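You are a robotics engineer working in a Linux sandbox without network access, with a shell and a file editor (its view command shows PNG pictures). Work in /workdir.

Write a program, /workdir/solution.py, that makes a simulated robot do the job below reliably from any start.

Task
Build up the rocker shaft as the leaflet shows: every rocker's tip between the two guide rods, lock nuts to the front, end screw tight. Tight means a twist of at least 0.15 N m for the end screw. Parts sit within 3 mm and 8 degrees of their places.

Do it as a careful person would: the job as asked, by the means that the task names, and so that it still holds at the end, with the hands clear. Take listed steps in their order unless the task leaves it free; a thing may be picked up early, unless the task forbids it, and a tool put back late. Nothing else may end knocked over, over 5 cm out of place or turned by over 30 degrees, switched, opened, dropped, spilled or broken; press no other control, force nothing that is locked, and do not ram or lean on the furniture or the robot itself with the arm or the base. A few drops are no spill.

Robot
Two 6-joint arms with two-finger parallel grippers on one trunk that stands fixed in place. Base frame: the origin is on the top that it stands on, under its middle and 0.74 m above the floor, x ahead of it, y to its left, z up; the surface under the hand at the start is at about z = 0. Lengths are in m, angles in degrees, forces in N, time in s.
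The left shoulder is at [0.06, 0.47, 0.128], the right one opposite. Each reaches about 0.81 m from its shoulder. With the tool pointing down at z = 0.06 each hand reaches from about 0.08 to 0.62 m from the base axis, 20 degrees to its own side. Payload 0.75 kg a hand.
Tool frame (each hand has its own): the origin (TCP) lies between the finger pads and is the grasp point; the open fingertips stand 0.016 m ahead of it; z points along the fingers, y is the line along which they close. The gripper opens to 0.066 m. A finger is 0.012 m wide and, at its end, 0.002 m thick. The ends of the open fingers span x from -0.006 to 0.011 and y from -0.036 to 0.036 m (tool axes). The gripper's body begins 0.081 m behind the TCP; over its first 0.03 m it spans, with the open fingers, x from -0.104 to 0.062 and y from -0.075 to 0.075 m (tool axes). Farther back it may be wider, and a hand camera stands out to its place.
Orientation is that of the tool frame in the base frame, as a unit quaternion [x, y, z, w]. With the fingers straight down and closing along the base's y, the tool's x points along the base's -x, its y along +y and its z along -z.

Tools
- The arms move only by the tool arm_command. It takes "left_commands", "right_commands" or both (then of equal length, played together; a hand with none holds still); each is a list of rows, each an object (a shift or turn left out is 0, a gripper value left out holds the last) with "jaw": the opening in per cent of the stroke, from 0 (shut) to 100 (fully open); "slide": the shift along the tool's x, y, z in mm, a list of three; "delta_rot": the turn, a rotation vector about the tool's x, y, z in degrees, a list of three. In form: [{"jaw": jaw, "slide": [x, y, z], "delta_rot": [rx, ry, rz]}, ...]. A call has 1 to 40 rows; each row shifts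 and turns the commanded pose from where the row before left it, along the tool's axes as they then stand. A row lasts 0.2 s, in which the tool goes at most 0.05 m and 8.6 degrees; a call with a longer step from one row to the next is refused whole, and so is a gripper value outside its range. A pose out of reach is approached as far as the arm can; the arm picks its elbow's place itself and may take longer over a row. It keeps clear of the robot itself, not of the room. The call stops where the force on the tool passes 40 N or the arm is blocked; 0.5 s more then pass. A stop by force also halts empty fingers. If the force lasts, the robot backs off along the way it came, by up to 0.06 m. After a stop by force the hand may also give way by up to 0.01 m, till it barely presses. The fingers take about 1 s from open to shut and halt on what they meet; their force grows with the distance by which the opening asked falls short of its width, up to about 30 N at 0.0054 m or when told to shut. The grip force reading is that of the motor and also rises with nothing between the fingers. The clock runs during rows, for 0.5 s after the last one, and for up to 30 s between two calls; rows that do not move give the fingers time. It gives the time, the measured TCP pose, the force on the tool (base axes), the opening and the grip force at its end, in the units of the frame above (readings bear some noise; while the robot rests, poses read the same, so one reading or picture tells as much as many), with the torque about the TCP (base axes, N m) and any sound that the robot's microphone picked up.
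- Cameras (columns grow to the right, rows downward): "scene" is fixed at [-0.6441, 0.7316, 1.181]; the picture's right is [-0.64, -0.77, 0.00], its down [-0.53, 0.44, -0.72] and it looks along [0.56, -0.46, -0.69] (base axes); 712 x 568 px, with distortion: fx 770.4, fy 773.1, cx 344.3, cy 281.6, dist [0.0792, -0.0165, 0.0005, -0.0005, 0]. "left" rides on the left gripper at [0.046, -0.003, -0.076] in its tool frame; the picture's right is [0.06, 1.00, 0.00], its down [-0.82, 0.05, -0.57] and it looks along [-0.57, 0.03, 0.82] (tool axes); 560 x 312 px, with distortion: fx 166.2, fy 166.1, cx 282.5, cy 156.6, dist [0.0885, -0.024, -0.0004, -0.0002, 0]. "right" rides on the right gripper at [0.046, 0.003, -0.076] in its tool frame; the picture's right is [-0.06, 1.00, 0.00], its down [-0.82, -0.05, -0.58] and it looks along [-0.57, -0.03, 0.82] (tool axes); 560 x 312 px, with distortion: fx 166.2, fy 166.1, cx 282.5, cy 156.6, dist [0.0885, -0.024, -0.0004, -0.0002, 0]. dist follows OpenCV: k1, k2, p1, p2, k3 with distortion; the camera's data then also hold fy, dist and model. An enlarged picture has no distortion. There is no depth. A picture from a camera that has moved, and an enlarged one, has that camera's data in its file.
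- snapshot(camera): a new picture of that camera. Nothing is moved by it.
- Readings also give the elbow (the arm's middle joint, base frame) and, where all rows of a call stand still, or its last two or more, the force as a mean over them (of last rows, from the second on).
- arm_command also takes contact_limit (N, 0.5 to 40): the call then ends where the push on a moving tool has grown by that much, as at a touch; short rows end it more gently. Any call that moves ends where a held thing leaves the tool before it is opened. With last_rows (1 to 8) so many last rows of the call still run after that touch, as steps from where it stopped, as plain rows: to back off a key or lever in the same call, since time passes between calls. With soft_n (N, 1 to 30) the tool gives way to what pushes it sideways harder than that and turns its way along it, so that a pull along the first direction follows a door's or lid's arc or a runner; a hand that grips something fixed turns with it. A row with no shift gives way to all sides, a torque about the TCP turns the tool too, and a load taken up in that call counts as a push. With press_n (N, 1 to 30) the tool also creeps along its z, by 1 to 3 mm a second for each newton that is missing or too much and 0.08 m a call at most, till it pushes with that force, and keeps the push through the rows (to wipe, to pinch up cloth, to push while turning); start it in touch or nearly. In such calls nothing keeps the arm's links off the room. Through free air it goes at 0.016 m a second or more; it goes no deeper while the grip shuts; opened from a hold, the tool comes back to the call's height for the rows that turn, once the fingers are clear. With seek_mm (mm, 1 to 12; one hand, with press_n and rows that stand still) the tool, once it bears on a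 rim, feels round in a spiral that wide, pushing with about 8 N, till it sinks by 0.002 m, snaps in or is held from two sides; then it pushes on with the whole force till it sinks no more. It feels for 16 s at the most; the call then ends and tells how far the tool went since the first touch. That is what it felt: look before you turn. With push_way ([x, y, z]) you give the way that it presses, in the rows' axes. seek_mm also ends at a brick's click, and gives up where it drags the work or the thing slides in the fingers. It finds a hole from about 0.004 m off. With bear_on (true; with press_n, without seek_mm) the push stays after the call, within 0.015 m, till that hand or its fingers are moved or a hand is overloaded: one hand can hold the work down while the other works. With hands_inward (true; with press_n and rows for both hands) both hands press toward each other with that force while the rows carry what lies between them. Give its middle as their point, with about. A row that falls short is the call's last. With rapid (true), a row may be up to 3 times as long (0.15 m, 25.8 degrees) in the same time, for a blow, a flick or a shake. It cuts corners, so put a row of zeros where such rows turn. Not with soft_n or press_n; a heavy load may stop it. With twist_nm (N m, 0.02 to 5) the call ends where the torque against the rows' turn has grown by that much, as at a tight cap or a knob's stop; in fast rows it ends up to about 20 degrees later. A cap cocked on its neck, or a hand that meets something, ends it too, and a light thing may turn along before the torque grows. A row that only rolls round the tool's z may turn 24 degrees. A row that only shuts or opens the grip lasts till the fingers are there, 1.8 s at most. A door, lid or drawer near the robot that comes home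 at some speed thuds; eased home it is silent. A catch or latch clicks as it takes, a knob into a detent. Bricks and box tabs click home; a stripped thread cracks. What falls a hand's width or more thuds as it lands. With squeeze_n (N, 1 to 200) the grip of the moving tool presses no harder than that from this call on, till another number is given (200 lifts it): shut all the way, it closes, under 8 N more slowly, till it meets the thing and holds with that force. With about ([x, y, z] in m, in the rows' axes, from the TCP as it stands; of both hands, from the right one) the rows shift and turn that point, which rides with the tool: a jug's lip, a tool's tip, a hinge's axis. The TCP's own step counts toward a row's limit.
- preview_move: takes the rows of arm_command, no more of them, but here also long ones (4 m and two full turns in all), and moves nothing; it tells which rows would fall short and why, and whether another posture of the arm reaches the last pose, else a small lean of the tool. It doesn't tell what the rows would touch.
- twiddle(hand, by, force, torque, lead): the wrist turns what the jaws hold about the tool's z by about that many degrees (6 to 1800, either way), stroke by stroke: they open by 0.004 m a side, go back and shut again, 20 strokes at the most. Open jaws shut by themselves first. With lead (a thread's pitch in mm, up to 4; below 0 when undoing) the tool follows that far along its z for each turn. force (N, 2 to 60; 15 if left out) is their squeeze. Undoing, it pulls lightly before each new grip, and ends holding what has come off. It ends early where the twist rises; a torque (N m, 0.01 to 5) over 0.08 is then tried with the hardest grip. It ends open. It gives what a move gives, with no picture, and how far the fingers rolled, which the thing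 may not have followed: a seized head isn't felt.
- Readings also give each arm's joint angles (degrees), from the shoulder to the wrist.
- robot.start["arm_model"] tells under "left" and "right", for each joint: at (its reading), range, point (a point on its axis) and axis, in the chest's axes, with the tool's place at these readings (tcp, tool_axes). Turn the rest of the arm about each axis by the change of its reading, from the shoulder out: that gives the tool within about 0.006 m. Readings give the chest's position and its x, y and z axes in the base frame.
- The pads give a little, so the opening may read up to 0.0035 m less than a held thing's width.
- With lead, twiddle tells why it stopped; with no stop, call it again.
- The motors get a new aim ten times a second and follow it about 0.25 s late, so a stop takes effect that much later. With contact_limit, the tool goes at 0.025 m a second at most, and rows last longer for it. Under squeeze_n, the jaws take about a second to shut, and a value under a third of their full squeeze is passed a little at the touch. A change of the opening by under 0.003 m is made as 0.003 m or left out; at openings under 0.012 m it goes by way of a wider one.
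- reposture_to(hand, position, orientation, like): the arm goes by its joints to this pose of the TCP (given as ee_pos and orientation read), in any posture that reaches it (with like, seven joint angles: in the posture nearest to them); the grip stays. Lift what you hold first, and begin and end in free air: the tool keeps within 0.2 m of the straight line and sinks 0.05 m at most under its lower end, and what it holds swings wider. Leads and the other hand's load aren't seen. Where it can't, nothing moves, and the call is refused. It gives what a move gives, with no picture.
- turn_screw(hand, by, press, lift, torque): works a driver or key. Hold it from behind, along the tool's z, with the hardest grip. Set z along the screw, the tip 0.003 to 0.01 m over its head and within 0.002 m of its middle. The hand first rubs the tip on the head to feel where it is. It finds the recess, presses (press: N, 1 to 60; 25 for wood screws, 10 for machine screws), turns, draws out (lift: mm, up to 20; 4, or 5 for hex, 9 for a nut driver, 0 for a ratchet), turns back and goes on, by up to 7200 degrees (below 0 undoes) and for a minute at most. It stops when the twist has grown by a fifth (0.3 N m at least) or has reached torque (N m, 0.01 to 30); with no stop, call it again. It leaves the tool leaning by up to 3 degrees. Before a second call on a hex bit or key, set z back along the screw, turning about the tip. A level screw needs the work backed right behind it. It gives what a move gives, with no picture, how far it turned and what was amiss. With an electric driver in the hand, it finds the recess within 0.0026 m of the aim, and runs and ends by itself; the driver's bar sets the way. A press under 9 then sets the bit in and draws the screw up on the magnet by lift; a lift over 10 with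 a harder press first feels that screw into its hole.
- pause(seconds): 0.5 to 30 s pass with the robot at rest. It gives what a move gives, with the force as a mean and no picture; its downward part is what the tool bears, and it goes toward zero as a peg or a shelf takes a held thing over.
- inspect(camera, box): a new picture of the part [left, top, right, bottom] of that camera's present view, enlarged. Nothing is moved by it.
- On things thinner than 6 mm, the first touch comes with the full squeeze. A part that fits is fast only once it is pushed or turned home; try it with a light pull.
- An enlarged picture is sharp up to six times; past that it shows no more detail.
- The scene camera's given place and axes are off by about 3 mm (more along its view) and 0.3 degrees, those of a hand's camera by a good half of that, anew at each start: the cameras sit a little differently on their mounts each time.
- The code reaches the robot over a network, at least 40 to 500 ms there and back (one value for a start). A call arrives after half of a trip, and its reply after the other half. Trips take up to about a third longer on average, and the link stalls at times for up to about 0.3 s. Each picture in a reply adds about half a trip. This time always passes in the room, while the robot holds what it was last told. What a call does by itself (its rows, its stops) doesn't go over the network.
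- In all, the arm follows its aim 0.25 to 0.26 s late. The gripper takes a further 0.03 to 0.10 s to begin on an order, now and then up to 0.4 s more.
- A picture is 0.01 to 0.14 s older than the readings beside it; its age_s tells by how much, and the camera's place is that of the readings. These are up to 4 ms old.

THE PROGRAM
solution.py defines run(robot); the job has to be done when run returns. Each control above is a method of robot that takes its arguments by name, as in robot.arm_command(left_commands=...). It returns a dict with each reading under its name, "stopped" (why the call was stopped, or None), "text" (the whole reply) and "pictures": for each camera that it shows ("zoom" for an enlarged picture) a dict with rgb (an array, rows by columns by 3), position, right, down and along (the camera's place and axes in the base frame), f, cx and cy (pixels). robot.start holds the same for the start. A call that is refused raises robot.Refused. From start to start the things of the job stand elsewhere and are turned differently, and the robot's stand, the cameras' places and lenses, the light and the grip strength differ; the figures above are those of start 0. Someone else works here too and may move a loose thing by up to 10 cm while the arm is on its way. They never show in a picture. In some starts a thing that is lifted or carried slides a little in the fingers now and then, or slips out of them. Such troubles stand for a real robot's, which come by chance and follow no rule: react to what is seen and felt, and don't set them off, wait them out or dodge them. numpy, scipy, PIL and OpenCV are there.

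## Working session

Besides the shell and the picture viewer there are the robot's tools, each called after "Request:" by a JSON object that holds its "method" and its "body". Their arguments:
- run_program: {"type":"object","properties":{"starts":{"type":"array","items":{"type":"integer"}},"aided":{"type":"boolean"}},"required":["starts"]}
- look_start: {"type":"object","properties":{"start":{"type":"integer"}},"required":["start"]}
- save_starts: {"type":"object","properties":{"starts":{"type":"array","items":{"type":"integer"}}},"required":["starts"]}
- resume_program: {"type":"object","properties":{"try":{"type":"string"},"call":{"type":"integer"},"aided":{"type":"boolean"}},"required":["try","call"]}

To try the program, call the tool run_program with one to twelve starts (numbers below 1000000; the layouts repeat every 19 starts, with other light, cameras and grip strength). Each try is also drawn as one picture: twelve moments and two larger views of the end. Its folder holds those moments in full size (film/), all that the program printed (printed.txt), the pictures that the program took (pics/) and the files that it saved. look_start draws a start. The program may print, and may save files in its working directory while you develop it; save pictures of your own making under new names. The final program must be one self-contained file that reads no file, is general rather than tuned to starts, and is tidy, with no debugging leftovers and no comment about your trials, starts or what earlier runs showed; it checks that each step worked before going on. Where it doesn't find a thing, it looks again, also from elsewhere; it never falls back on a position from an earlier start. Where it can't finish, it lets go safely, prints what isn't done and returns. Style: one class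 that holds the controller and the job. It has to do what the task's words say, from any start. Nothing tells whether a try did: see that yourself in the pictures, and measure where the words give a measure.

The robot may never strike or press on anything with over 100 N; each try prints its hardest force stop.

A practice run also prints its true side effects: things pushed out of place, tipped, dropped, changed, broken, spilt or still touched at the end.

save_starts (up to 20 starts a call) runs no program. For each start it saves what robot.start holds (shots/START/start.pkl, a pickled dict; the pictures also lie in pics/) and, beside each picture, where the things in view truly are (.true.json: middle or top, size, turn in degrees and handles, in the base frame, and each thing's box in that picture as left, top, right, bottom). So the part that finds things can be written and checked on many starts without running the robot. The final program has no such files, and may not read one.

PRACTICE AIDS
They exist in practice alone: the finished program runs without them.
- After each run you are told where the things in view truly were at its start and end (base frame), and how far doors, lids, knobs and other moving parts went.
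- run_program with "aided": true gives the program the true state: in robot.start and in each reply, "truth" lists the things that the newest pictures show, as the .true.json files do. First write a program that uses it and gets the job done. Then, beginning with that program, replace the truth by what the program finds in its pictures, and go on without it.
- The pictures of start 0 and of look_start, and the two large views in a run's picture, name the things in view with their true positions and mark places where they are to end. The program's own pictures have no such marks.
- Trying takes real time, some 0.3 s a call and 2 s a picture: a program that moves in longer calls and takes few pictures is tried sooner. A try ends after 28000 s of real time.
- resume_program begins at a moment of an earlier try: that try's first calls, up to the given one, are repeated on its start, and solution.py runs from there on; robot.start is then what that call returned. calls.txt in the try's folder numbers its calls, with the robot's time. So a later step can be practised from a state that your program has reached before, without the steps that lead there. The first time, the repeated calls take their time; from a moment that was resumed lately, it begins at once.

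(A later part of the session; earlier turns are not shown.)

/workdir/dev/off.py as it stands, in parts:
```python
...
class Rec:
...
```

```bash
cd /workdir; cat dev/src/f_screw.py; sed -n '/def pick/,$p' dev/src_ctx4/e_hand.py; cat dev/hook.py dev/mk.sh dev/res.py
```

```text
    # The end screw and its key.

    def the(self, kind):
        return next((body for body in self.bodies if body.kind == kind), None)

    def insert(self, thing, seat, R, depth, tolerance):
        """Lowers the held screw or key so deep into the hole in the seat's top.

        Both are dark, so their ends are only measured from higher up, where they stand clear.
        """
        hand, end = thing.hand, min(solid.low[2] for solid in thing.form.solids)
        landmarks = [seat] + [part for part in self.stack[-3:] if part is not seat]

        def mouth():
            return seat.p + seat.form.height * UP

        def aim(height):
            return self.aim_for(thing, mouth() + (height - end) * UP, R, end * UP, CENTRED)

        self.travel(hand, self.reach_aim(hand, aim(16)))
        for _ in range(8):
            self.see_held(thing, landmarks)
            self.track(self.look_at(hand, mouth() + 8 * UP, 20), [thing] + landmarks)
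            self.nudge(hand, aim(7))
            for _ in range(4):
                self.settle(hand, aim(2.5), 0.8 * tolerance)
                self.track(self.look_at(hand, mouth(), 20), landmarks)
                if self.misfit(hand, aim(2.5)) < tolerance:
                    break
            for height in (-1.5, -min(depth, 6)):
                self.nudge(hand, aim(height), False)
            self.see_held(thing, landmarks)
            if self.pose(thing)[0][2] + end < mouth()[2] - 2.5:
                break
            self.shift(hand, 16 * UP, 4)
        else:
            raise self.Failed(f'the {thing.kind} did not go into its hole')
        if depth > 6:
            self.set_jaws(hand, 0, squeeze_n=LIGHT_GRIP)
            for height in np.linspace(-6, -depth, int(depth / 8) + 1)[1:]:
                self.nudge(hand, aim(height), False)

    def upright(self, point, depth):
        """The hand that stands most upright over a point, and its axes, with the point so deep between the tips."""
        options = []
        for hand, lean, swing in product(SIDE, range(0, 34, 2), range(-60, 45, 10)):
            R = leaning(SIDE[hand] * (90 + swing), -lean)
            postures = [self.reach(hand, point + rise * UP - R[:, 2] * (FINGERTIP[2] - depth), R, 1.5) for rise in (0, 20)]
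            if all(q is not None for q in postures):
                options.append((lean ** 2 / 60 + self.strain(postures[0]), hand, R @ turn(2, SIDE[hand] * postures[0][5])))
        if not options:
            raise self.Failed('no hand reaches over the screw')
        return min(options, key=lambda option: option[0])[1:]

    @staticmethod
    def aim_along(point, R, depth):
        """The aim that has the point on the last joint's axis, so deep between the fingertips."""
        inside = (FINGERTIP[2] - depth) * UP
        return aim_at(point - R @ inside, R, inside, CENTRED * [1, 1, 2.5, 1, 1, 0.5])

    def gauge_screw(self, screw, hand):
        """Measures how high the screw stands, and turns its model to the corners of its socket."""
        screw.p = self.on_shaft(screw.p[2])
        self.doubt(screw, [0.2, 0.2, 1.5, 0.1, 0.1, 0.1])
        if not self.sees(self.look_at(hand, screw.p, 26), screw, self.stack[-3:]):
            raise self.Failed('the screw is not in the shaft')
        view = self.look_at(hand, screw.p + SCREW_HEAD * UP, 10)
        self.track(view, [screw, self.stack[-1]])
        rings = [level(circle(radius, corners=96), SCREW_HEAD - 0.4) + screw.p for radius in np.linspace(2.7, 3.5, 6)]
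        shades = sample(view.smooth, self.project(view, np.array(rings))).sum((0, 2))
        screw.R = turn(2, -np.degrees(np.angle(-np.fft.fft(shades)[6])) / 6)

    def twirl(self, screw, hand, R, angles):
        """Turns the screw's head between the fingertips by each angle, and then looks at it."""
        aim = self.aim_along(screw.p + SCREW_HEAD * UP, R @ turn(2, -STROKE_ANGLE / 2), 4)
        self.slide(hand, aim, 5)
        self.settle(hand, aim, 1)
        for angle in angles:
            self.set_jaws(hand, 0, squeeze_n=10)
            whole = self.opening(hand) > 8 and self.roll(hand, angle)
            self.set_jaws(hand, 21)
            if not whole:
                break
            screw.p = screw.p - angle / 360 * SCREW_PITCH * UP
            self.roll(hand, -angle)
        self.set_jaws(hand, 28)
        self.slide(hand, self.aim_along(screw.p + (SCREW_HEAD + 14) * UP, aim.R, 4), 5)
        self.gauge_screw(screw, hand)

    def key_turns(self, hand, grip, screw):
        """The yaws in which this grip can bring the key down into the screw, the best first."""
        options = []
        for yaw in range(-180, 180, 2):
            postures = [self.posture(hand, grip, screw.p + (SCREW_HEAD + rise) * UP, turn(2, yaw)) for rise in (-5, 16)]
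            if all(q is not None for q in postures):
                options.append((self.strain(postures[1]), yaw))
        return [yaw for _, yaw in sorted(options)]

    def twist(self, hand):
        """The torque against a clockwise turn of the last joint, with that joint's friction."""
        return -np.dot(self.reply[hand + '_torque'], self.read_pose(hand)[1][:, 2])

    def find_standing_key(self, key, hand):
        self.doubt(key, [0.4, 0.4, 1.5, 1.5, 1.5, 6])
        if not self.sees(self.look_at(hand, key.p + key.R @ HANDLE - 25 * UP, 60), key, self.stack[-2:]):
            raise self.Failed('the key is not in the screw')
    def pick(self, part, plan):
        """Takes a part from the table; False if it turns out to lie elsewhere."""
        hand, grip, planned = plan.hand, plan.grip, part.p
        self.take_turn(hand)
        self.travel(hand, self.posture(hand, grip, part.p + HOVER * UP, part.R, 0), plan.opening)
        self.update(self.look_at(hand, part.p, 75))
        for rise, radius in ((HOVER, 40), (12, 30)):
            if all(part is not body for body in self.bodies) or np.linalg.norm(part.p - planned) > 15:
                return False
            if rise < HOVER:
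                self.slide(hand, part.p + part.R @ grip.p + rise * UP, part.R @ grip.R)
            self.track(self.look_at(hand, part.p + part.R @ grip.point, radius), [part])
        self.settle(hand, part.p + part.R @ grip.p + 12 * UP, part.R @ grip.R, 1.5)
        self.slide(hand, part.p + part.R @ grip.p + UP, part.R @ grip.R, 6)
        self.settle(hand, part.p + part.R @ grip.p, part.R @ grip.R, 1.2, tries=3, learn=False)
        self.set_jaws(hand, 0, squeeze_n=200)
        p, R = self.tool(hand)
        part.hand, part.p, part.R = hand, (part.p - p) @ R, R.T @ part.R
        part.p[1] -= (part.p + part.R @ grip.point)[1]
        self.doubt(part, [2, 1, 2, 2, 4, 2])
        self.slide(hand, p + HOVER * UP, R)
        return True

    def align(self, part, p, R, tolerance):
        """Brings the held part to a pose by the shaft, going by what the hand's camera shows."""
        hand = part.hand
        for _ in range(4):
            self.track(self.look_at(hand, self.pose(part)[0], 34), [part, self.jig])
            pose = self.tool_pose_for(part, self.on_shaft(p), R)
            if self.misfit(hand, *pose, part.p) < tolerance:
                return
            self.settle(hand, *pose, 0.8 * tolerance, part.p)

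    def grip_on(self, part, width):
        """The grip as it truly is."""
        return Record(p=-part.p @ part.R, R=part.R.T, width=width)

    def let_go(self, part, opening):
        hand = part.hand
        part.p, part.R = self.pose(part)
        part.hand = None
        self.set_jaws(hand, opening)

    def put_down(self, part):
        hand = part.hand
        place = self.staging_place(hand, self.grip_on(part, self.opening(hand)), part)
        self.travel(hand, self.reach(hand, *self.tool_pose_for(part, place.p + HOVER * UP, place.R)))
        self.track(self.look_at(hand, self.pose(part)[0], 45), [part])
        self.slide(hand, *self.tool_pose_for(part, place.p + 8 * UP, place.R))
        self.settle(hand, *self.tool_pose_for(part, place.p + 6 * UP, place.R), 2, part.p)
        self.slide(hand, *self.tool_pose_for(part, place.p - 1.5 * UP, place.R), 4, False)
        self.let_go(part, place.opening)
        part.p, part.R = part.p * [1, 1, 0], turn(2, yaw_of(part.R))
        self.doubt(part, [3, 3] + ON_TABLE[2:])
        p, R = self.tool(hand)
        self.slide(hand, p + HOVER * UP, R)
        self.track(self.look_at(hand, part.p, 50), [part])

    def thread(self, part, seat):
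        hand = part.hand
        self.travel(hand, self.reach(hand, *self.tool_pose_for(part, self.on_shaft(SHAFT_TOP + 25), seat.R)))
        self.align(part, SHAFT_TOP + 25, seat.R, 3)
        self.slide(hand, *self.tool_pose_for(part, self.on_shaft(SHAFT_TOP + 6), seat.R))
        self.align(part, SHAFT_TOP + 6, seat.R, 1)
        self.set_jaws(hand, 0, squeeze_n=self.light)
        for _ in range(10):
            z = self.pose(part)[0][2]
            if z < seat.z + 3:
                break
            self.nudge(hand, *self.tool_pose_for(part, self.on_shaft(max(z - 9, seat.z)), seat.R), part.p, False)
        self.track(self.look_at(hand, self.pose(part)[0], 34), [part, self.jig])
        self.let_go(part, self.opening(hand) + 9)
        part.mounted, part.p, part.R = True, self.on_shaft(self.next_height()), seat.R
        self.stack.append(part)
        p, R = self.tool(hand)
        self.slide(hand, np.r_[p[:2], SHAFT_TOP + 45], R)

    def mount(self, kind):
        for _ in range(4):
            plan = self.choose(kind)
            part = plan.part
            if self.pick(part, plan):
                self.track(self.look_at(plan.hand, self.pose(part)[0], 45), [part])
                grip = self.grip_on(part, self.opening(plan.hand))
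                seat = 12 < np.degrees(np.arcsin(grip.R[2, 0])) < 46 and self.seat_on_shaft(plan.hand, grip, part)
                if seat:
                    return self.thread(part, seat)
                self.put_down(part)



# ---- debug build only ----
import pickle, sys, time, traceback, zlib, base64
np.set_printoptions(suppress=True, linewidth=220, precision=2)


class Counter:
    def __init__(s, robot):
        s._robot = robot; s.start = robot.start; s.Refused = robot.Refused; s.n = 0; s.truth = robot.start.get('truth'); s.calls = []; s.moves = []
    def __getattr__(s, name):
        def call(**kw):
            r = getattr(s._robot, name)(**kw); s.n += 1
            s.calls.append((s.n, name, kw, {k: v for k, v in r.items() if k != 'pictures'}))
            if r.get('truth'): s.truth = r['truth']
            extra = [l for l in r['text'].split('\n') if l.strip() and not l.startswith(('left_', 'right_', 'chest', 'time_s', 'left joints', 'right joints'))]
            if name not in ('inspect', 'snapshot') and (r.get('stopped') or extra) and s.loud: print(f'   [{s.n} {name}]', r.get('stopped') or '', ' | '.join(extra)[:400])
            return r
        return call
    loud = True


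class Debug(ShaftBuilder):
    def __init__(s, robot):
        super().__init__(Counter(robot)); s.shots = []; s.views = []; s.states = {}
    def log(s, *a):
        print(f"[{s.robot.n} t={s.reply['time_s']:.0f} v{len(s.views)}]", *a)
    def dump(s):
        d = {k: v for k, v in s.__dict__.items() if k not in ('robot', 'shots', 'views', 'states')}
        d['reply'] = {k: v for k, v in s.reply.items() if k != 'pictures'}
        class P(pickle.Pickler):
            def persistent_id(_, o):
                for k, f in SHAPES.items():
                    if o is f: return k
                if isinstance(o, np.ndarray) and o.ndim == 3 and o.dtype == np.uint8: return 'rgb'
        import io; f = io.BytesIO(); P(f).dump(d); return zlib.compress(f.getvalue())
    def load(s, blob):
        import io
        class U(pickle.Unpickler):
            def persistent_load(_, k): return np.zeros((312, 560, 3), np.uint8) if k == 'rgb' else SHAPES[k]
        s.__dict__.update(U(io.BytesIO(zlib.decompress(blob))).load())
    def mark(s, tag=''):
        s.states[s.robot.n] = s.dump(); s.log('MARK', tag)
    def new_view(s, hand, picture):
        f = sys._getframe(1); names = []
        while f and len(names) < 2:
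            if f.f_code.co_name not in ('photograph', 'look_at', 'new_view'): names.append(f.f_code.co_name)
            f = f.f_back
        s.shots.append(dict(n=s.robot.n, hand=hand, state=s.dump(), where='<'.join(names), truth=s.robot.truth,
                            picture={**picture, 'rgb': cv2.imencode('.png', picture['rgb'])[1]}))
        v = super().new_view(hand, picture); s.views.append(None); return v
    def stat(s, hand):
        r = s.reply; return f"F={r[hand + '_ft_force']} T={r[hand + '_torque']} w={r[hand + '_gripper_width'] * 1000:.1f} g={r[hand + '_gripper_force']}"
    def err(s, hand, aim): return s.pose_error(hand, aim) / aim.weights
    def settle(s, hand, aim, *a, **k):
        n, e0 = s.robot.n, s.err(hand, aim); super().settle(hand, aim, *a, **k)
        if s.verbose and s.robot.n > n: s.log(' settle', e0, '->', s.err(hand, aim), s.robot.n - n, 'moves')
    def slide(s, hand, aim, *a, **k):
        super().slide(hand, aim, *a, **k)
        if s.verbose: s.log(' slide', aim.p, 'err', s.err(hand, aim), s.stat(hand))
    def set_jaws(s, hand, opening, **k):
        super().set_jaws(hand, opening, **k)
        if s.verbose: s.log(' jaws', opening, s.stat(hand))
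    def track(s, view, bodies=None):
        found, gone = super().track(view, bodies)
        if s.verbose and bodies:
            for x in bodies:
                if x.kind != 'jig' and not (x.mounted and x.state is s.jig.state):
                    p, R = s.pose(x)
                    s.log(' track', x.kind, 'GONE' if any(x is g for g in gone) else 'ok' if any(x is g for g in found) else 'unseen', 'p', p, 'axis', np.degrees(R[:2, 2]), 'yaw %.1f' % yaw_of(R), 'agree %.2f' % s.agreement(view, x), 'inhand' * (x.hand is not None), x.p if x.hand else '', 'jig', s.jig.p[:2])
        return found, gone
    def pick(s, part, plan):
        s.log('PICK', part.kind, part.p[:2], 'yaw %.0f' % yaw_of(part.R), plan.hand, 'cost %.1f' % plan.cost, plan.opening, 'lean %.0f head %.0f' % (np.degrees(np.arcsin(plan.grip.R[2, 0])), yaw_of(plan.grip.R)), s.posture(plan.hand, plan.grip, part.p, part.R))
        return super().pick(part, plan)
    def put_down(s, part):
        s.log('PUT DOWN'); return super().put_down(part)
    def glide(s, hand, way, *a, **k):
        q0 = s.joints(hand); ok = super().glide(hand, way, *a, **k); q = s.joints(hand)
        s.robot.moves.append((hand, s.arms[hand].command, q, way[-1], (way[-2] if len(way) > 1 else q0), ok, any(x.hand == hand for x in s.bodies), sys._getframe(1).f_code.co_name)); return ok
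    def nudge(s, hand, aim, learn=True):
        super().nudge(hand, aim, learn)
        if s.verbose and sys._getframe(1).f_code.co_name != 'settle': s.log(' nudge z %.1f' % (aim.p + aim.R @ aim.point)[2], 'err', s.err(hand, aim), s.stat(hand))
    verbose = True
    def scene(s, name, point, half=60):
        if 'scam' not in s.__dict__: s.scam = {k: v for k, v in (s.robot.start.get('pictures', {}).get('scene') or s.robot.snapshot(camera='scene')['pictures']['scene']).items() if k != 'rgb'}
        c = s.scam; v = np.array([c['right'], c['down'], c['along']]) @ (np.array(point) / 1000 - c['position'])
        u = v[:2] / v[2] * c['f'] + [c['cx'], c['cy']]
        p = s.robot.inspect(camera='scene', box=[int(x) for x in (u[0] - half, u[1] - half * .8, u[0] + half, u[1] + half * .8)])['pictures']['zoom']
        cv2.imwrite(name + '.png', p['rgb'][:, :, ::-1])
    def true(s, *names):
        return [(t['name'][-5:], (np.array(t['centre']) * 1000).tolist(), t['yaw'], t['tilt']) for t in s.robot.truth or [] if t['name'] in names]
    def save(s):
        s.states[s.robot.n] = s.dump()
        pickle.dump(dict(shots=s.shots, states=s.states, calls=s.robot.calls, moves=s.robot.moves, start={k: v for k, v in s.robot.start.items() if k != 'pictures'}), open('rec.pkl', 'wb'))


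def run(robot):
    if 'RESUME' in globals():
        b = Debug.__new__(Debug); b.robot = Counter(robot); b.shots = []; b.views = []; b.states = {}
        b.load(base64.b85decode(RESUME[1])); b.robot.n = RESUME[0]; b.__dict__.pop('verbose', 0)
    else:
        b = Debug(robot)
    try:
        main(b)
    except Exception:
        traceback.print_exc(file=sys.stdout)
    b.save()
    print('\n' * 1500)
#!/bin/bash
# mk.sh EXPERIMENT.py -> debug build ; mk.sh (no arg) -> final build
cd /workdir
if [ -z "$1" ]; then cat dev/src/*.py > solution.py; else cat dev/src/*.py dev/hook.py "$@" > solution.py; fi
python3 -c "import ast;ast.parse(open('solution.py').read())" && echo built
# res.py RUN CALL -> prints RESUME line to /workdir/dev/resume.txt
from off import *
r=Rec(sys.argv[1]);n=int(sys.argv[2])
blob=r.states[n] if n in r.states else next(s['state'] for s in r.shots if s['n']==n)
open('/workdir/dev/resume.txt','w').write('\n\nRESUME = (%d, %r)\n'%(n,base64.b85encode(blob).decode()))
```

```bash
cd /workdir; cat dev/e10.py dev/e11.py; ls dev; cat dev/off.py
```

```text
def main(b):
    b.reply = b.robot.start
    b.jig.mounted = True
    for x in b.stack: x.state = b.jig.state; x.p = b.on_shaft(x.p[2])
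    block, screw = b.the('block'), b.the('screw')
    block.p = block.p + block.R @ [0, 35, 0]; block.form = SHAPES['block']; b.doubt(block, ON_TABLE)
    key = b.new_body('key', block.p + KEY_IN_BLOCK, yaw_of(block.R)); b.keep(key, 6)
    screw.p = b.on_shaft(265.4)
    hand, R = b.over_screw(screw); b.log('over', hand, b.joints(hand), screw.p, yaw_of(screw.R) % 60, b.true('end screw'))
    b.twirl(screw, hand, R, [-160]); b.log(screw.p, yaw_of(screw.R) % 60, b.true('end screw'))
    b.mark('gauged')
    plans = [p for p in b.plans(key, key.p, key.R, (-35, -40, -45))]
    for p in plans:
        p.turns = b.key_turns(p.hand, p.grip, screw); b.log(p.hand, p.cost, yaw_of(p.grip.R), np.degrees(np.arcsin(p.grip.R[2, 0])), p.turns[:1], len(p.turns))
    plan = next(p for p in plans if len(p.turns) > 28)
    hand, grip = plan.hand, plan.grip
    b.take_turn(hand)
    b.travel(hand, b.posture(hand, grip, key.p + HOVER * UP, key.R, 0), 40)
    for _ in range(2): b.track(b.look_at(hand, key.p + 50 * UP, 70), [key, block])
    b.slide(hand, key.p + key.R @ grip.p + 18 * UP, key.R @ grip.R)
    b.track(b.look_at(hand, key.p + 55 * UP, 50), [key, block]); b.log(b.true('hex key'))
    b.settle(hand, key.p + key.R @ grip.p + 18 * UP, key.R @ grip.R, 1.5)
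    b.slide(hand, key.p + key.R @ grip.p + UP, key.R @ grip.R, 6)
    b.settle(hand, key.p + key.R @ grip.p, key.R @ grip.R, 1.0)
    b.set_jaws(hand, 0, squeeze_n=200)
    p, R = b.tool(hand)
    key.hand, key.p, key.R = hand, (key.p - p) @ R, R.T @ key.R
    b.doubt(key, IN_HAND)
    b.track(b.look_at(hand, b.pose(key)[0] + 50 * UP, 50), [key, block])
    b.slide(hand, p + HOVER * UP, R, 5)
    b.track(b.look_at(hand, b.pose(key)[0] + 35 * UP, 55), [key, block]); b.log(b.true('hex key'))
    b.track(b.look_at(hand, b.pose(key)[0], 20), [key, block])
    b.mark('key in hand')
    b.watch(OTHER[hand], screw.p + 8 * UP)
    turns = b.key_turns(hand, b.grip_on(key, 16), screw)
    yaw = next(y for y in turns if abs((y - yaw_of(screw.R) + 30) % 60 - 30) <= 1)
    b.log('yaw', yaw, turns)
    b.mark('watching')
    b.insert(key, screw, turn(2, yaw), 4.5, 0.7, OTHER[hand])
    b.log(b.true('hex key', 'end screw'))
    b.mark('inserted')
    b.let_go(key, 36); key.mounted = True
    b.find_standing_key(key, hand); b.log(b.true('hex key', 'end screw'))
    b.look_at(OTHER[hand], key.p + 30 * UP, 60)
    b.mark('standing')


def main(b):
    block, screw, key = b.the('block'), b.the('screw'), b.the('key')
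    hand = key.hand
    turns = b.key_turns(hand, b.grip_on(key, 16), screw)
    yaw = next(y for y in turns if abs((y - yaw_of(screw.R) + 30) % 60 - 30) <= 1)
    b.park('left')
    b.insert(key, screw, turn(2, yaw), 4.5, 0.6)
    b.log(b.true('hex key', 'end screw'))
    b.mark('inserted')
    b.let_go(key, 36); key.mounted = True
    b.find_standing_key(key, hand); b.log(b.true('hex key', 'end screw'))
    b.scene('s', key.p + 30 * UP, 40)
    b.mark('standing')
ba1.py
cal1.pkl
cal1.py
cal2.pkl
cal2.py
cal3.py
cal3left.pkl
cal3right.pkl
cal4.py
e1.py
e10.py
e11.py
e2.py
e3.py
e4.py
e5.py
e6.py
e7.py
e8.py
e9.py
ef.py
geo.py
hook.py
jigs.json
lib.py
mk.sh
mont.py
off.py
p1.py
plot.py
res.py
resume.txt
show.py
src
src_ctx4
t1.py
t10.py
t11.py
t12.py
t13.py
t14.py
t2.out
t2.py
t3.py
t4.py
t5.py
t6.py
t7.py
t8.py
t9.py
truth.json
# offline helpers
import sys,glob,pickle,json,time
import numpy as np,cv2
np.set_printoptions(suppress=True,linewidth=200,precision=2)
src=''.join(open(f).read() for f in sorted(glob.glob('/workdir/dev/src/*.py')))
exec(compile(src,'sol','exec'))
TRUTH=json.load(open('/workdir/dev/truth.json'))
KIND={'thrust collar':'collar','exhaust rocker':'exhaust','intake rocker':'intake','shaft pedestal':'pedestal','spacer sleeve':'sleeve','shaft end cap':'cap','end screw':'screw'}
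def true_parts(ts):
    out=[]
    for t in ts:
        k=KIND.get(t['name'])
        if k in(None,'screw'): continue
        off={'exhaust':(6,-1),'intake':(6,-1),'pedestal':(0,6)}.get(k,(0,0));c=np.array(t['centre'])*1000-turn(2,t['yaw'])@[*off,0];c[2]=0
        out.append((k,c,t['yaw']))
    return out
def builder(i):
    return ShaftBuilder(Record(start=pickle.load(open(f'/workdir/shots/{i}/start.pkl','rb'))))
def oldview(b,run,name,hand):
    d=pickle.load(open(f'/workdir/runs/{run}/{name}.pkl','rb'));p=d['cam'];p['rgb']=cv2.imread(f'/workdir/runs/{run}/{name}.png')[:,:,::-1]
    if 'dist' in p:
        K=np.array([[p['f'],0,p['cx']],[0,p['fy'],p['cy']],[0,0,1]]);K2=K.copy();K2[1,1]=p['f'];p['rgb']=cv2.undistort(p['rgb'].copy(),K,p['dist'],None,K2)
    b.reply=d['r'];v=b.new_view(hand,p);v.name=name;return v
def overlay(b,v,bodies=None,k=1,text=''):
    im=cv2.resize(v.rgb[:,:,::-1].astype(np.uint8),None,fx=k,fy=k,interpolation=cv2.INTER_CUBIC)
    for body in (b.bodies if bodies is None else bodies):
        e=b.edges(v,body,True)
        for u in e.pixels: cv2.circle(im,tuple(np.round(((u+.5)*k-.5)*16).astype(int)),10,(0,255,0),-1,cv2.LINE_AA,4)
    cv2.putText(im,getattr(v,'name','')+' '+text,(3,14),0,0.5,(0,255,255));return im
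def sheet(ims,cols,out='/workdir/v/a.png',scale=1):
    ims=list(ims)
    while len(ims)%cols: ims.append(ims[0]*0)
    im=np.vstack([np.hstack(ims[k:k+cols]) for k in range(0,len(ims),cols)])
    cv2.imwrite(out,im if scale==1 else cv2.resize(im,None,fx=scale,fy=scale,interpolation=cv2.INTER_AREA))
exec(compile(open('/workdir/dev/hook.py').read(),'hook','exec'))
class Rec:
    def __init__(s,run):
        d=glob.glob(f'/workdir/runs/{run}*') ; assert len(d)==1,d
        s.dir=d[0];s.__dict__.update(pickle.load(open(s.dir+'/rec.pkl','rb')))
    def at(s,blob):
        b=Debug.__new__(Debug);b.robot=Record(n=0,truth=None);b.shots=[];b.views=[];b.states={};b.load(blob);return b
    def view(s,k,b=None):
        sh=s.shots[k]
        if b is None: b=s.at(sh['state'])
        else: b.reply=s.at(sh['state']).reply
        p=dict(sh['picture']);p['rgb']=cv2.imdecode(p['rgb'],1)
        v=ShaftBuilder.new_view(b,sh['hand'],p);v.name=f"{k}:{sh['n']} {sh['where']}";return b,v
    def after(s,k):
        """view k with the state as it was at the next picture"""
        b,v=s.view(k)
        b2=s.at(s.shots[k+1]['state'] if k+1<len(s.shots) else s.states[max(s.states)]);b2.reply=b.reply
        return b2,v
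```

```bash
cd /workdir; grep -v '^$' runs/027_start7/printed.txt | cut -c1-230 | head -70
```

```text
[644 t=1149 v1]  track key ok p [251.78   4.75 288.31] axis [-0.41 -0.23] yaw 47.6 agree 0.94 inhand [45.31 -1.51 76.46] jig [249.29   1.65]
[644 t=1149 v1]  track screw unseen p [249.3    1.7  265.64] axis [ 0. -0.] yaw -12.8 agree 1.00   jig [249.29   1.65]
[645 t=1149 v2]  track key ok p [251.89   4.5  288.25] axis [-0.43 -0.13] yaw 47.7 agree 1.00 inhand [45.36 -1.5  76.39] jig [249.17   1.68]
[645 t=1149 v2]  track screw ok p [249.39   1.7  265.22] axis [ 0.01 -0.01] yaw -12.8 agree 1.00   jig [249.17   1.68]
[646 t=1152 v2]  nudge z 280.2 err [ 3.88  0.27  2.26  1.58 -0.11 -0.54] F=[6.0, 16.8, 11.6] T=[-0.1, 0.14, -0.01] w=14.9 g=25.6
[652 t=1160 v2]  settle [ 3.88  0.27 -2.24  1.58 -0.11 -0.54] -> [-0.16 -1.12  0.85  1.86 -0.33  0.16] 6 moves
[653 t=1160 v3]  track screw ok p [249.4    1.71 265.29] axis [ 0.01 -0.01] yaw -12.8 agree 0.97   jig [249.17   1.68]
[659 t=1169 v3]  settle [ 0.18 -1.31  0.91  1.88 -0.3  -0.02] -> [ 0.25 -0.81 -1.4   1.84  0.21 -0.97] 6 moves
[660 t=1169 v4]  track screw ok p [249.41   1.71 265.28] axis [ 0.02 -0.01] yaw -12.8 agree 1.00   jig [249.15   1.68]
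[666 t=1177 v4]  settle [ 0.29 -0.81 -1.24  1.91  0.22 -1.  ] -> [ 0.59 -0.46 -0.23  1.42 -0.77  0.65] 6 moves
[667 t=1177 v5]  track screw ok p [249.42   1.71 265.27] axis [ 0.02 -0.01] yaw -12.8 agree 1.00   jig [249.14   1.69]
[673 t=1186 v5]  settle [ 0.51 -0.5  -0.31  1.44 -0.74  0.61] -> [ 1.3   1.4  -1.79  1.01 -1.26  1.84] 6 moves
[674 t=1186 v6]  track screw ok p [249.42   1.71 265.27] axis [ 0.02 -0.02] yaw -12.8 agree 1.00   jig [249.14   1.68]
[675 t=1188 v6]  nudge z 271.8 err [-1.56 -0.47 -1.38  1.98 -0.65  0.66] F=[-5.5, -15.5, -13.8] T=[0.19, 0.09, 0.0] w=14.9 g=26.2
[676 t=1190 v6]  nudge z 268.8 err [-1.19 -0.91 -2.81  1.66 -1.25  2.  ] F=[-3.6, -13.0, -8.7] T=[0.23, -0.1, 0.15] w=14.9 g=26.1
[677 t=1190 v7]  track key ok p [250.63   2.79 271.6 ] axis [1.3  1.61] yaw 46.0 agree 0.97 inhand [45.31 -1.46 76.53] jig [249.14   1.68]
[677 t=1190 v7]  track screw ok p [249.42   1.72 265.28] axis [ 0.02 -0.02] yaw -12.8 agree 1.00   jig [249.14   1.68]
[678 t=1193 v7]  slide [247.62   2.01 376.5 ] err [-0.11  0.51  0.54  0.19  0.15 -0.24] F=[-5.5, -16.5, -15.0] T=[0.15, -0.01, -0.05] w=14.9 g=25.8
[679 t=1193 v8]  track key ok p [250.99   2.09 287.08] axis [1.2  1.76] yaw 46.1 agree 0.93 inhand [45.32 -1.45 76.61] jig [249.14   1.68]
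[679 t=1193 v8]  track screw unseen p [249.42   1.72 265.28] axis [ 0.02 -0.02] yaw -12.8 agree 1.00   jig [249.14   1.68]
[680 t=1193 v9]  track key ok p [251.09   1.8  286.89] axis [1.18 1.85] yaw 46.1 agree 1.00 inhand [45.32 -1.41 76.6 ] jig [249.13   1.68]
[680 t=1193 v9]  track screw ok p [249.43   1.72 265.27] axis [ 0.02 -0.02] yaw -12.8 agree 1.00   jig [249.13   1.68]
[681 t=1196 v9]  nudge z 280.3 err [ 1.72 -0.24 -1.61  2.8  -1.12  0.97] F=[0.7, 3.1, 5.8] T=[0.0, -0.03, -0.12] w=14.9 g=26.2
[687 t=1205 v9]  settle [ 1.72 -0.24 -6.11  2.8  -1.12  0.97] -> [-0.37  1.08 -0.33  0.94 -0.1   0.24] 6 moves
[688 t=1205 v10]  track screw ok p [249.43   1.72 265.27] axis [ 0.03 -0.02] yaw -12.8 agree 1.00   jig [249.13   1.68]
[694 t=1213 v10]  settle [-0.14  0.92 -0.2   0.94 -0.14  0.25] -> [ 0.1   1.58  3.18  1.09 -0.95  1.74] 6 moves
[695 t=1213 v11]  track screw ok p [249.43   1.72 265.28] axis [ 0.03 -0.02] yaw -12.8 agree 1.00   jig [249.13   1.68]
[701 t=1222 v11]  settle [-0.2   1.67  3.18  1.13 -0.92  1.75] -> [ 0.48  0.36  0.79  1.75  0.49 -1.25] 6 moves
[702 t=1222 v12]  track screw ok p [249.43   1.72 265.28] axis [ 0.03 -0.03] yaw -12.8 agree 1.00   jig [249.12   1.68]
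[708 t=1230 v12]  settle [ 0.77  0.19  0.94  1.78  0.45 -1.32] -> [ 0.89  0.2  -0.38  0.68 -0.87  1.41] 6 moves
[709 t=1230 v13]  track screw ok p [249.43   1.72 265.29] axis [ 0.03 -0.03] yaw -12.8 agree 1.00   jig [249.12   1.68]
[710 t=1232 v13]  nudge z 271.8 err [-0.23 -0.75  0.01  1.62 -0.53  0.27] F=[-2.0, -1.7, 1.3] T=[-0.07, 0.1, -0.12] w=14.9 g=25.3
[711 t=1233 v13]  nudge z 268.8 err [-1.96 -1.21 -1.82  1.73 -0.24  0.35] F=[2.1, 6.2, 7.4] T=[-0.09, 0.12, -0.03] w=14.9 g=26.9
[712 t=1233 v14]  track key ok p [251.38   3.25 270.82] axis [0.26 1.64] yaw 47.6 agree 0.91 inhand [45.27 -1.37 76.69] jig [249.12   1.68]
[712 t=1233 v14]  track screw unseen p [249.43   1.72 265.29] axis [ 0.03 -0.03] yaw -12.8 agree 1.00   jig [249.12   1.68]
[713 t=1236 v14]  slide [246.72   2.19 375.76] err [ 0.31  1.29  3.3   0.64 -0.2   0.09] F=[-5.2, -16.8, -14.0] T=[0.18, 0.0, -0.07] w=14.9 g=25.9
[714 t=1236 v15]  track key ok p [250.8    1.12 283.74] axis [0.49 2.22] yaw 47.5 agree 0.84 inhand [45.28 -1.36 76.67] jig [249.12   1.68]
[714 t=1236 v15]  track screw unseen p [249.43   1.72 265.29] axis [ 0.03 -0.03] yaw -12.8 agree 1.00   jig [249.12   1.68]
[715 t=1236 v16]  track key ok p [250.93   0.96 283.49] axis [0.44 2.32] yaw 47.5 agree 0.28 inhand [45.27 -1.37 76.67] jig [249.12   1.68]
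[715 t=1236 v16]  track screw ok p [249.43   1.72 265.3 ] axis [ 0.04 -0.03] yaw -12.8 agree 1.00   jig [249.12   1.68]
[716 t=1239 v16]  nudge z 280.3 err [ 0.04  1.41  2.01  2.46 -1.42  2.18] F=[1.2, 5.7, 6.7] T=[-0.22, -0.03, 0.0] w=14.9 g=26.1
[722 t=1247 v16]  settle [ 0.04  1.41 -2.49  2.46 -1.42  2.18] -> [-0.66 -1.52  1.36  2.73 -1.49  1.85] 6 moves
[723 t=1247 v17]  track screw ok p [249.43   1.72 265.3 ] axis [ 0.04 -0.03] yaw -12.8 agree 0.97   jig [249.12   1.68]
[729 t=1255 v17]  settle [-0.52 -1.5   1.43  2.77 -1.51  1.81] -> [ 0.23 -0.1  -0.29  2.98 -1.29  0.9 ] 6 moves
[730 t=1255 v18]  track screw ok p [249.43   1.72 265.31] axis [ 0.04 -0.03] yaw -12.8 agree 0.97   jig [249.12   1.68]
[736 t=1264 v18]  settle [ 0.22  0.16 -0.11  3.06 -1.3   0.89] -> [-0.19  0.18  0.09  2.8  -1.5   1.54] 6 moves
[737 t=1264 v19]  track screw ok p [249.43   1.72 265.31] axis [ 0.04 -0.04] yaw -12.8 agree 0.97   jig [249.12   1.68]
[743 t=1272 v19]  settle [-0.36  0.09 -0.11  2.77 -1.47  1.54] -> [ 0.4   0.36 -0.04  1.95 -0.35 -0.  ] 6 moves
[744 t=1272 v20]  track screw ok p [249.43   1.72 265.31] axis [ 0.05 -0.04] yaw -12.8 agree 0.97   jig [249.12   1.68]
[745 t=1274 v20]  nudge z 271.8 err [ 1.11 -0.49 -1.07  2.51 -0.26 -0.8 ] F=[0.0, -1.7, 0.9] T=[0.09, -0.06, -0.11] w=14.9 g=26.2
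[746 t=1276 v20]  nudge z 268.8 err [ 1.16 -0.4  -3.2   2.19 -0.85  0.54] F=[-4.6, -9.4, -5.5] T=[0.09, -0.11, 0.09] w=14.9 g=26.0
[747 t=1276 v21]  track key ok p [248.29   2.25 272.12] axis [0.86 2.13] yaw 47.4 agree 0.91 inhand [45.25 -1.34 76.67] jig [249.12   1.68]
[747 t=1276 v21]  track screw unseen p [249.43   1.72 265.31] axis [ 0.05 -0.04] yaw -12.8 agree 1.00   jig [249.12   1.68]
[748 t=1279 v21]  slide [244.57   1.94 377.08] err [-1.76  0.78  0.14  0.14  0.1   0.01] F=[-5.2, -16.8, -15.2] T=[0.16, 0.04, -0.05] w=14.9 g=25.6
[749 t=1279 v22]  track key ok p [250.26   1.3  288.15] axis [0.79 2.21] yaw 47.3 agree 0.90 inhand [45.25 -1.33 76.68] jig [249.12   1.68]
[749 t=1279 v22]  track screw unseen p [249.43   1.72 265.31] axis [ 0.05 -0.04] yaw -12.8 agree 1.00   jig [249.12   1.68]
[750 t=1279 v23]  track key ok p [250.5    0.9  288.01] axis [0.74 2.33] yaw 47.4 agree 0.43 inhand [45.26 -1.34 76.67] jig [249.12   1.68]
[750 t=1279 v23]  track screw ok p [249.43   1.72 265.31] axis [ 0.05 -0.04] yaw -12.8 agree 1.00   jig [249.12   1.68]
[751 t=1282 v23]  nudge z 280.3 err [-1.02 -1.2   1.08  2.59 -1.45  1.96] F=[3.0, 7.1, 7.4] T=[-0.21, -0.02, 0.04] w=14.9 g=26.1
[757 t=1290 v23]  settle [-1.02 -1.2  -3.42  2.59 -1.45  1.96] -> [ 0.54  1.43 -1.29  3.34 -1.78  2.14] 6 moves
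[758 t=1290 v24]  track screw ok p [249.44   1.72 265.31] axis [ 0.05 -0.04] yaw -12.8 agree 1.00   jig [249.12   1.68]
[764 t=1298 v24]  settle [ 0.82  1.27 -1.16  3.36 -1.81  2.08] -> [-1.   -1.52  0.27  2.84 -0.62  0.36] 6 moves
[765 t=1298 v25]  track screw ok p [249.44   1.72 265.31] axis [ 0.05 -0.05] yaw -12.8 agree 1.00   jig [249.12   1.68]
[771 t=1307 v25]  settle [-0.81 -1.55  0.31  2.84 -0.66  0.35] -> [ 0.29  0.18 -2.59  0.7   0.09 -0.31] 6 moves
[772 t=1307 v26]  track screw ok p [249.44   1.73 265.32] axis [ 0.06 -0.05] yaw -12.8 agree 1.00   jig [249.12   1.68]
[778 t=1316 v26]  settle [ 0.2   0.28 -2.51  0.74  0.08 -0.27] -> [ 0.24  0.47 -1.24  0.89  0.35 -0.72] 6 moves
[779 t=1316 v27]  track screw ok p [249.44   1.73 265.32] axis [ 0.06 -0.05] yaw -12.8 agree 1.00   jig [249.12   1.68]
[780 t=1318 v27]  nudge z 271.8 err [-0.14  0.31 -0.2   1.51  0.36 -1.08] F=[-4.2, -11.4, -9.0] T=[0.2, -0.09, -0.12] w=14.9 g=25.9
[781 t=1319 v27]  nudge z 268.8 err [-0.49 -0.12 -3.22  1.41  0.4  -0.83] F=[-1.1, -5.3, -0.9] T=[0.2, -0.2, 0.14] w=14.9 g=26.6
[782 t=1319 v28]  track key ok p [249.89   1.98 272.19] axis [-0.41  1.36] yaw 48.8 agree 0.89 inhand [45.25 -1.31 76.66] jig [249.12   1.68]
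```

```bash
cd /workdir/dev; cat > t15.py <<'E'
from off import *
r=Rec(sys.argv[1])
prev=None
for m in r.moves[int(sys.argv[2]):int(sys.argv[3])]:
    hand,cmd,q,goal,q0,ok,held,who=m
    if cmd is None: continue
    dc = cmd-prev if prev is not None else cmd*0
    print(hand[0],who[:5],'want',goal-q0,'got',q-q0,'dcmd',dc,'cmd-q',cmd-q)
    prev=cmd
print(q)
E
python3 t15.py 027 0 48
```

```text
l trave want [ 0.28  0.17 -0.18  0.01 -0.55  0.24] got [-0.03  0.19 -0.36  0.21 -0.26  0.19] dcmd [ 0. -0.  0.  0.  0.  0.] cmd-q [ 0.53  0.01 -0.82  0.02 -0.41  0.34]
r trave want [ -0.16  15.8  -26.06  17.3    8.14 -59.11] got [ -0.09  16.07 -26.1   16.92   7.89 -58.87] dcmd [ 57.92  50.42 -58.27 -33.34 -14.5  -89.31] cmd-q [-0.65 -0.31 -1.59  0.47  0.2  -0.78]
r nudge want [ 0.18 -0.23  1.54  0.    0.    0.  ] got [ 0.49 -0.41  2.15  0.24 -0.03 -0.3 ] dcmd [ 1.01 -1.43  2.71  0.    0.    0.  ] cmd-q [-0.13 -1.33 -1.04  0.23  0.24 -0.48]
r nudge want [-0.47  0.38 -0.24  0.    0.    0.72] got [-0.47  0.68 -0.7  -0.1   0.46  0.56] dcmd [-1.    1.58 -0.91  0.    0.    1.14] cmd-q [-0.66 -0.44 -1.25  0.33 -0.22  0.1 ]
r nudge want [ 0.    0.   -0.11  0.    0.    0.66] got [-0.07  0.19 -0.72  0.12  0.3   0.45] dcmd [ 0.    0.   -0.36  0.    0.    0.57] cmd-q [-0.59 -0.63 -0.88  0.21 -0.52  0.22]
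r nudge want [0.   0.   0.22 0.   0.   0.27] got [ 0.   -0.03  0.74 -0.03 -0.84  0.29] dcmd [0.   0.   0.57 0.   0.   0.15] cmd-q [-0.59 -0.6  -1.05  0.24  0.32  0.09]
r nudge want [ 0.   -0.55  0.61  0.    0.    0.27] got [-0.06 -0.45  0.51 -0.05  0.33  0.37] dcmd [ 0.   -1.43  0.89  0.    0.    0.28] cmd-q [-0.53 -1.58 -0.67  0.29 -0.02 -0.  ]
r nudge want [ 0.16  0.18 -0.39  0.    0.   -0.93] got [ 0.13  0.07 -0.21  0.14  0.22 -0.78] dcmd [ 0.73  1.47 -1.02  0.    0.   -1.54] cmd-q [ 0.06 -0.18 -1.48  0.15 -0.24 -0.77]
r nudge want [ 0.    0.28 -0.52  0.    0.   -0.76] got [ 0.07  0.52 -0.64 -0.12 -0.04 -0.66] dcmd [ 0.    0.23 -0.42  0.    0.   -0.67] cmd-q [-0.01 -0.48 -1.26  0.27 -0.19 -0.78]
r nudge want [ 0.   -0.26  0.17  0.    0.   -0.57] got [-0.01 -0.05 -0.    0.02  0.14 -0.77] dcmd [ 0.   -1.33  0.69  0.    0.   -0.51] cmd-q [-0.   -1.76 -0.57  0.25 -0.33 -0.52]
r nudge want [ 0.   -0.09  0.    0.    0.    0.  ] got [-0.03 -0.08  0.08  0.09 -0.08  0.  ] dcmd [0.   0.02 0.   0.   0.   0.  ] cmd-q [ 0.02 -1.66 -0.65  0.16 -0.25 -0.53]
r nudge want [ 0.   -0.08  0.    0.    0.    0.  ] got [ 0.01 -0.05 -0.02 -0.    0.08 -0.01] dcmd [0. 0. 0. 0. 0. 0.] cmd-q [ 0.01 -1.61 -0.62  0.17 -0.33 -0.52]
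r nudge want [ 0.    0.   -0.09  0.    0.    0.  ] got [ 0.02  0.06 -0.62 -0.01  0.05 -0.11] dcmd [ 0.    0.   -0.77  0.    0.    0.  ] cmd-q [-0.01 -1.67 -0.77  0.18 -0.38 -0.41]
r nudge want [ 0.    0.    0.44  0.    0.   -0.22] got [-0.02 -0.35  0.43 -0.01 -0.03 -0.27] dcmd [ 0.    0.    0.64  0.    0.   -0.45] cmd-q [ 0.01 -1.31 -0.57  0.19 -0.35 -0.59]
r nudge want [0.   0.34 0.   0.   0.   0.22] got [ 0.07  0.06  0.44 -0.03 -0.48  0.18] dcmd [0.   1.27 0.   0.   0.   0.86] cmd-q [-0.06 -0.11 -1.01  0.22  0.13  0.09]
r nudge want [-0.19 -0.14  0.33  0.    0.    1.61] got [-0.31 -0.48  0.96  0.12 -0.27  1.62] dcmd [-0.79 -1.63  0.77  0.    0.    1.59] cmd-q [-0.54 -1.26 -1.2   0.1   0.39  0.06]
r nudge want [ 0.    0.12 -0.24  0.    0.    0.65] got [-0.   -0.06  0.12 -0.09  0.12  0.76] dcmd [ 0.    1.17 -0.2   0.    0.    0.65] cmd-q [-0.54 -0.03 -1.51  0.19  0.28 -0.05]
r nudge want [ 0.    0.24 -0.47  0.    0.    0.44] got [-0.05  0.47 -0.43  0.15  0.43  0.51] dcmd [ 0.    0.14 -0.27  0.    0.    0.5 ] cmd-q [-0.48 -0.35 -1.35  0.04 -0.16 -0.07]
r nudge want [ 0.    0.09 -0.63  0.    0.   -0.47] got [-0.01  0.2  -0.44 -0.12 -0.05 -0.59] dcmd [ 0.    0.22 -0.61  0.    0.   -1.04] cmd-q [-0.48 -0.33 -1.52  0.16 -0.1  -0.52]
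r nudge want [ 0.   -0.17  0.    0.    0.    0.98] got [ 0.05 -0.   -0.12 -0.18 -0.01  1.  ] dcmd [ 0.   -1.31  0.    0.    0.    1.49] cmd-q [-0.52 -1.64 -1.4   0.34 -0.09 -0.02]
r nudge want [ 0.18 -0.09  0.    0.    0.   -1.52] got [ 0.08 -0.1  -0.03  0.34 -0.05 -1.54] dcmd [ 0.77 -0.01  0.    0.    0.   -2.08] cmd-q [ 0.16 -1.54 -1.37  0.   -0.05 -0.57]
r nudge want [ 0.    0.    0.    0.    0.   -0.83] got [ 0.31 -0.08 -0.13 -0.34 -0.13 -0.37] dcmd [ 0.    0.    0.    0.    0.   -0.84] cmd-q [-0.15 -1.46 -1.24  0.34  0.08 -1.04]
r nudge want [-0.17  0.    0.38  0.    0.    0.  ] got [-0.1  -0.15  0.19  0.21  0.15 -0.43] dcmd [-0.61  0.    0.69  0.    0.    0.  ] cmd-q [-0.65 -1.3  -0.74  0.13 -0.07 -0.6 ]
r nudge want [-0.2   0.22  0.    0.    0.    0.7 ] got [-0.2   0.33  0.03 -0.06 -0.    0.94] dcmd [-0.17  1.22  0.    0.    0.    1.22] cmd-q [-0.62 -0.41 -0.78  0.19 -0.07 -0.32]
r nudge want [ 0.   -0.12  0.    0.    0.    0.  ] got [-0.06 -0.08  0.09 -0.05  0.22 -0.1 ] dcmd [ 0.   -1.27  0.    0.    0.    0.  ] cmd-q [-0.56 -1.6  -0.86  0.24 -0.29 -0.22]
r nudge want [ 0.    0.08 -0.32  0.    0.    1.07] got [-0.07 -0.32 -0.06  0.12 -0.56  0.79] dcmd [ 0.    0.   -0.85  0.    0.    1.11] cmd-q [-0.5  -1.28 -1.65  0.11  0.27  0.09]
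r nudge want [0.   0.   0.46 0.   0.   0.36] got [ 0.07 -0.09  0.17  0.05  0.49  0.5 ] dcmd [0.   0.   1.22 0.   0.   0.21] cmd-q [-0.56 -1.19 -0.6   0.06 -0.22 -0.2 ]
r nudge want [ 0.    0.71 -0.16  0.    0.   -1.19] got [-0.08  0.83 -0.47 -0.08 -0.03 -1.54] dcmd [ 0.    1.54 -1.02  0.    0.   -1.78] cmd-q [-0.49 -0.48 -1.16  0.14 -0.2  -0.44]
r nudge want [0.   0.   0.66 0.   0.   1.68] got [-0.02  0.09  0.11 -0.1   0.03  1.52] dcmd [0.   0.   1.05 0.   0.   2.  ] cmd-q [-0.47 -0.58 -0.22  0.24 -0.23  0.03]
r slide want [ 0.    3.08 -8.49 -0.02  5.23 -1.36] got [-0.    2.88 -8.04 -0.07  5.05 -1.64] dcmd [ 0.    3.3  -9.7   0.    5.54 -2.2 ] cmd-q [-0.47 -0.16 -1.87  0.31  0.26 -0.52]
r nudge want [ 0.24  0.23  0.64  0.    0.   -0.76] got [ 0.4   0.01  0.84  0.02 -0.1  -0.54] dcmd [ 0.8   0.12  1.7   0.    0.   -0.91] cmd-q [-0.07 -0.05 -1.01  0.29  0.36 -0.89]
r nudge want [ 0.   -5.04 10.35  0.   -7.09  0.  ] got [-0.09 -5.17 10.31  0.26 -7.14 -0.59] dcmd [ 0.   -6.48 10.44  0.   -7.48  0.  ] cmd-q [ 0.02 -1.37 -0.88  0.03  0.01 -0.3 ]
r nudge want [-0.17  0.26 -0.41  0.    0.    1.44] got [-0.16  0.47 -0.7  -0.13  0.19  1.3 ] dcmd [-0.84  1.49 -1.23  0.    0.    1.63] cmd-q [-0.66 -0.34 -1.41  0.16 -0.18  0.02]
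r nudge want [ 0.   -0.09  0.1   0.    0.    0.72] got [-0.05  0.03 -0.07  0.03 -0.06  0.6 ] dcmd [ 0.   -1.22  0.65  0.    0.    0.65] cmd-q [-0.61 -1.59 -0.68  0.13 -0.12  0.07]
r nudge want [ 0.   -0.18  0.27  0.    0.    0.49] got [-0.01 -0.43  0.59 -0.04 -0.35  0.52] dcmd [ 0.   -0.11  0.18  0.    0.    0.42] cmd-q [-0.6  -1.26 -1.09  0.18  0.24 -0.03]
r nudge want [0.   0.   0.17 0.   0.   0.37] got [-0.   -0.17  0.32 -0.12 -0.08  0.53] dcmd [0.   0.   0.34 0.   0.   0.39] cmd-q [-0.6  -1.1  -1.07  0.3   0.32 -0.17]
r nudge want [ 0.18  0.16 -0.13  0.    0.   -1.31] got [ 0.1   0.17 -0.24  0.04  0.24 -1.58] dcmd [ 0.79  1.05 -0.67  0.    0.   -1.91] cmd-q [ 0.09 -0.22 -1.5   0.26  0.07 -0.5 ]
r nudge want [ 0.    0.13 -0.17  0.    0.    0.49] got [ 0.07  0.26 -0.35  0.13  0.25  0.06] dcmd [ 0.    0.13 -0.23  0.    0.    0.94] cmd-q [ 0.02 -0.35 -1.38  0.13 -0.18  0.39]
r nudge want [ 0.    0.11 -0.25  0.    0.   -1.11] got [ 0.05  0.31 -0.61  0.17  0.1  -1.13] dcmd [ 0.    0.18 -0.35  0.    0.   -2.07] cmd-q [-0.02 -0.48 -1.11 -0.04 -0.28 -0.55]
r nudge want [-0.23 -0.19  0.29  0.    0.    1.01] got [-0.2  -0.07  0.11 -0.13 -0.2   1.08] dcmd [-0.85 -1.17  0.51  0.    0.    1.72] cmd-q [-0.67 -1.58 -0.71  0.09 -0.08  0.09]
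r nudge want [ 0.   -0.27  0.47  0.    0.    0.4 ] got [-0.04 -0.52  0.74 -0.03 -0.43  0.52] dcmd [ 0.   -0.21  0.37  0.    0.    0.44] cmd-q [-0.64 -1.27 -1.09  0.13  0.34  0.01]
r nudge want [ 0.   -0.08  0.31  0.    0.    0.52] got [ 0.01  0.09 -0.19 -0.09  0.48  0.35] dcmd [ 0.   -0.21  0.46  0.    0.    0.58] cmd-q [-0.65 -1.57 -0.43  0.21 -0.13  0.25]
r nudge want [0.   0.15 0.   0.   0.   0.58] got [ 0.02  0.28  0.18 -0.11  0.3   0.65] dcmd [0.   1.35 0.   0.   0.   0.48] cmd-q [-0.67 -0.51 -0.61  0.33 -0.44  0.08]
r nudge want [ 0.18  0.13 -0.7   0.    0.   -1.33] got [ 0.12  0.22 -0.93  0.21 -0.05 -1.56] dcmd [ 0.9   0.2  -1.34  0.    0.   -1.99] cmd-q [ 0.11 -0.53 -1.02  0.12 -0.38 -0.35]
r nudge want [ 0.   -0.11  0.24  0.    0.   -0.33] got [ 0.09 -0.14  0.17 -0.   -0.15 -0.42] dcmd [ 0.   -1.1   0.59  0.    0.   -0.46] cmd-q [ 0.02 -1.49 -0.6   0.12 -0.23 -0.39]
r nudge want [ 0.    0.    0.21  0.    0.   -0.91] got [ 0.07  0.13 -0.23 -0.14  0.13 -0.53] dcmd [ 0.    0.    0.17  0.    0.   -0.96] cmd-q [-0.05 -1.62 -0.2   0.26 -0.36 -0.83]
r nudge want [ 0.   -0.08  0.29  0.    0.   -0.24] got [ 0.01 -0.04  0.06 -0.   -0.02  0.01] dcmd [ 0.    0.    0.05  0.    0.   -0.03] cmd-q [-0.06 -1.58 -0.21  0.26 -0.34 -0.86]
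r nudge want [ 0.    0.    0.26  0.    0.   -0.38] got [ 0.02 -0.02  0.21 -0.01 -0.09 -0.59] dcmd [ 0.    0.    0.13  0.    0.   -0.24] cmd-q [-0.08 -1.56 -0.3   0.28 -0.25 -0.51]
[ 73.    16.46  46.92 -14.12  89.15  20.23]
```

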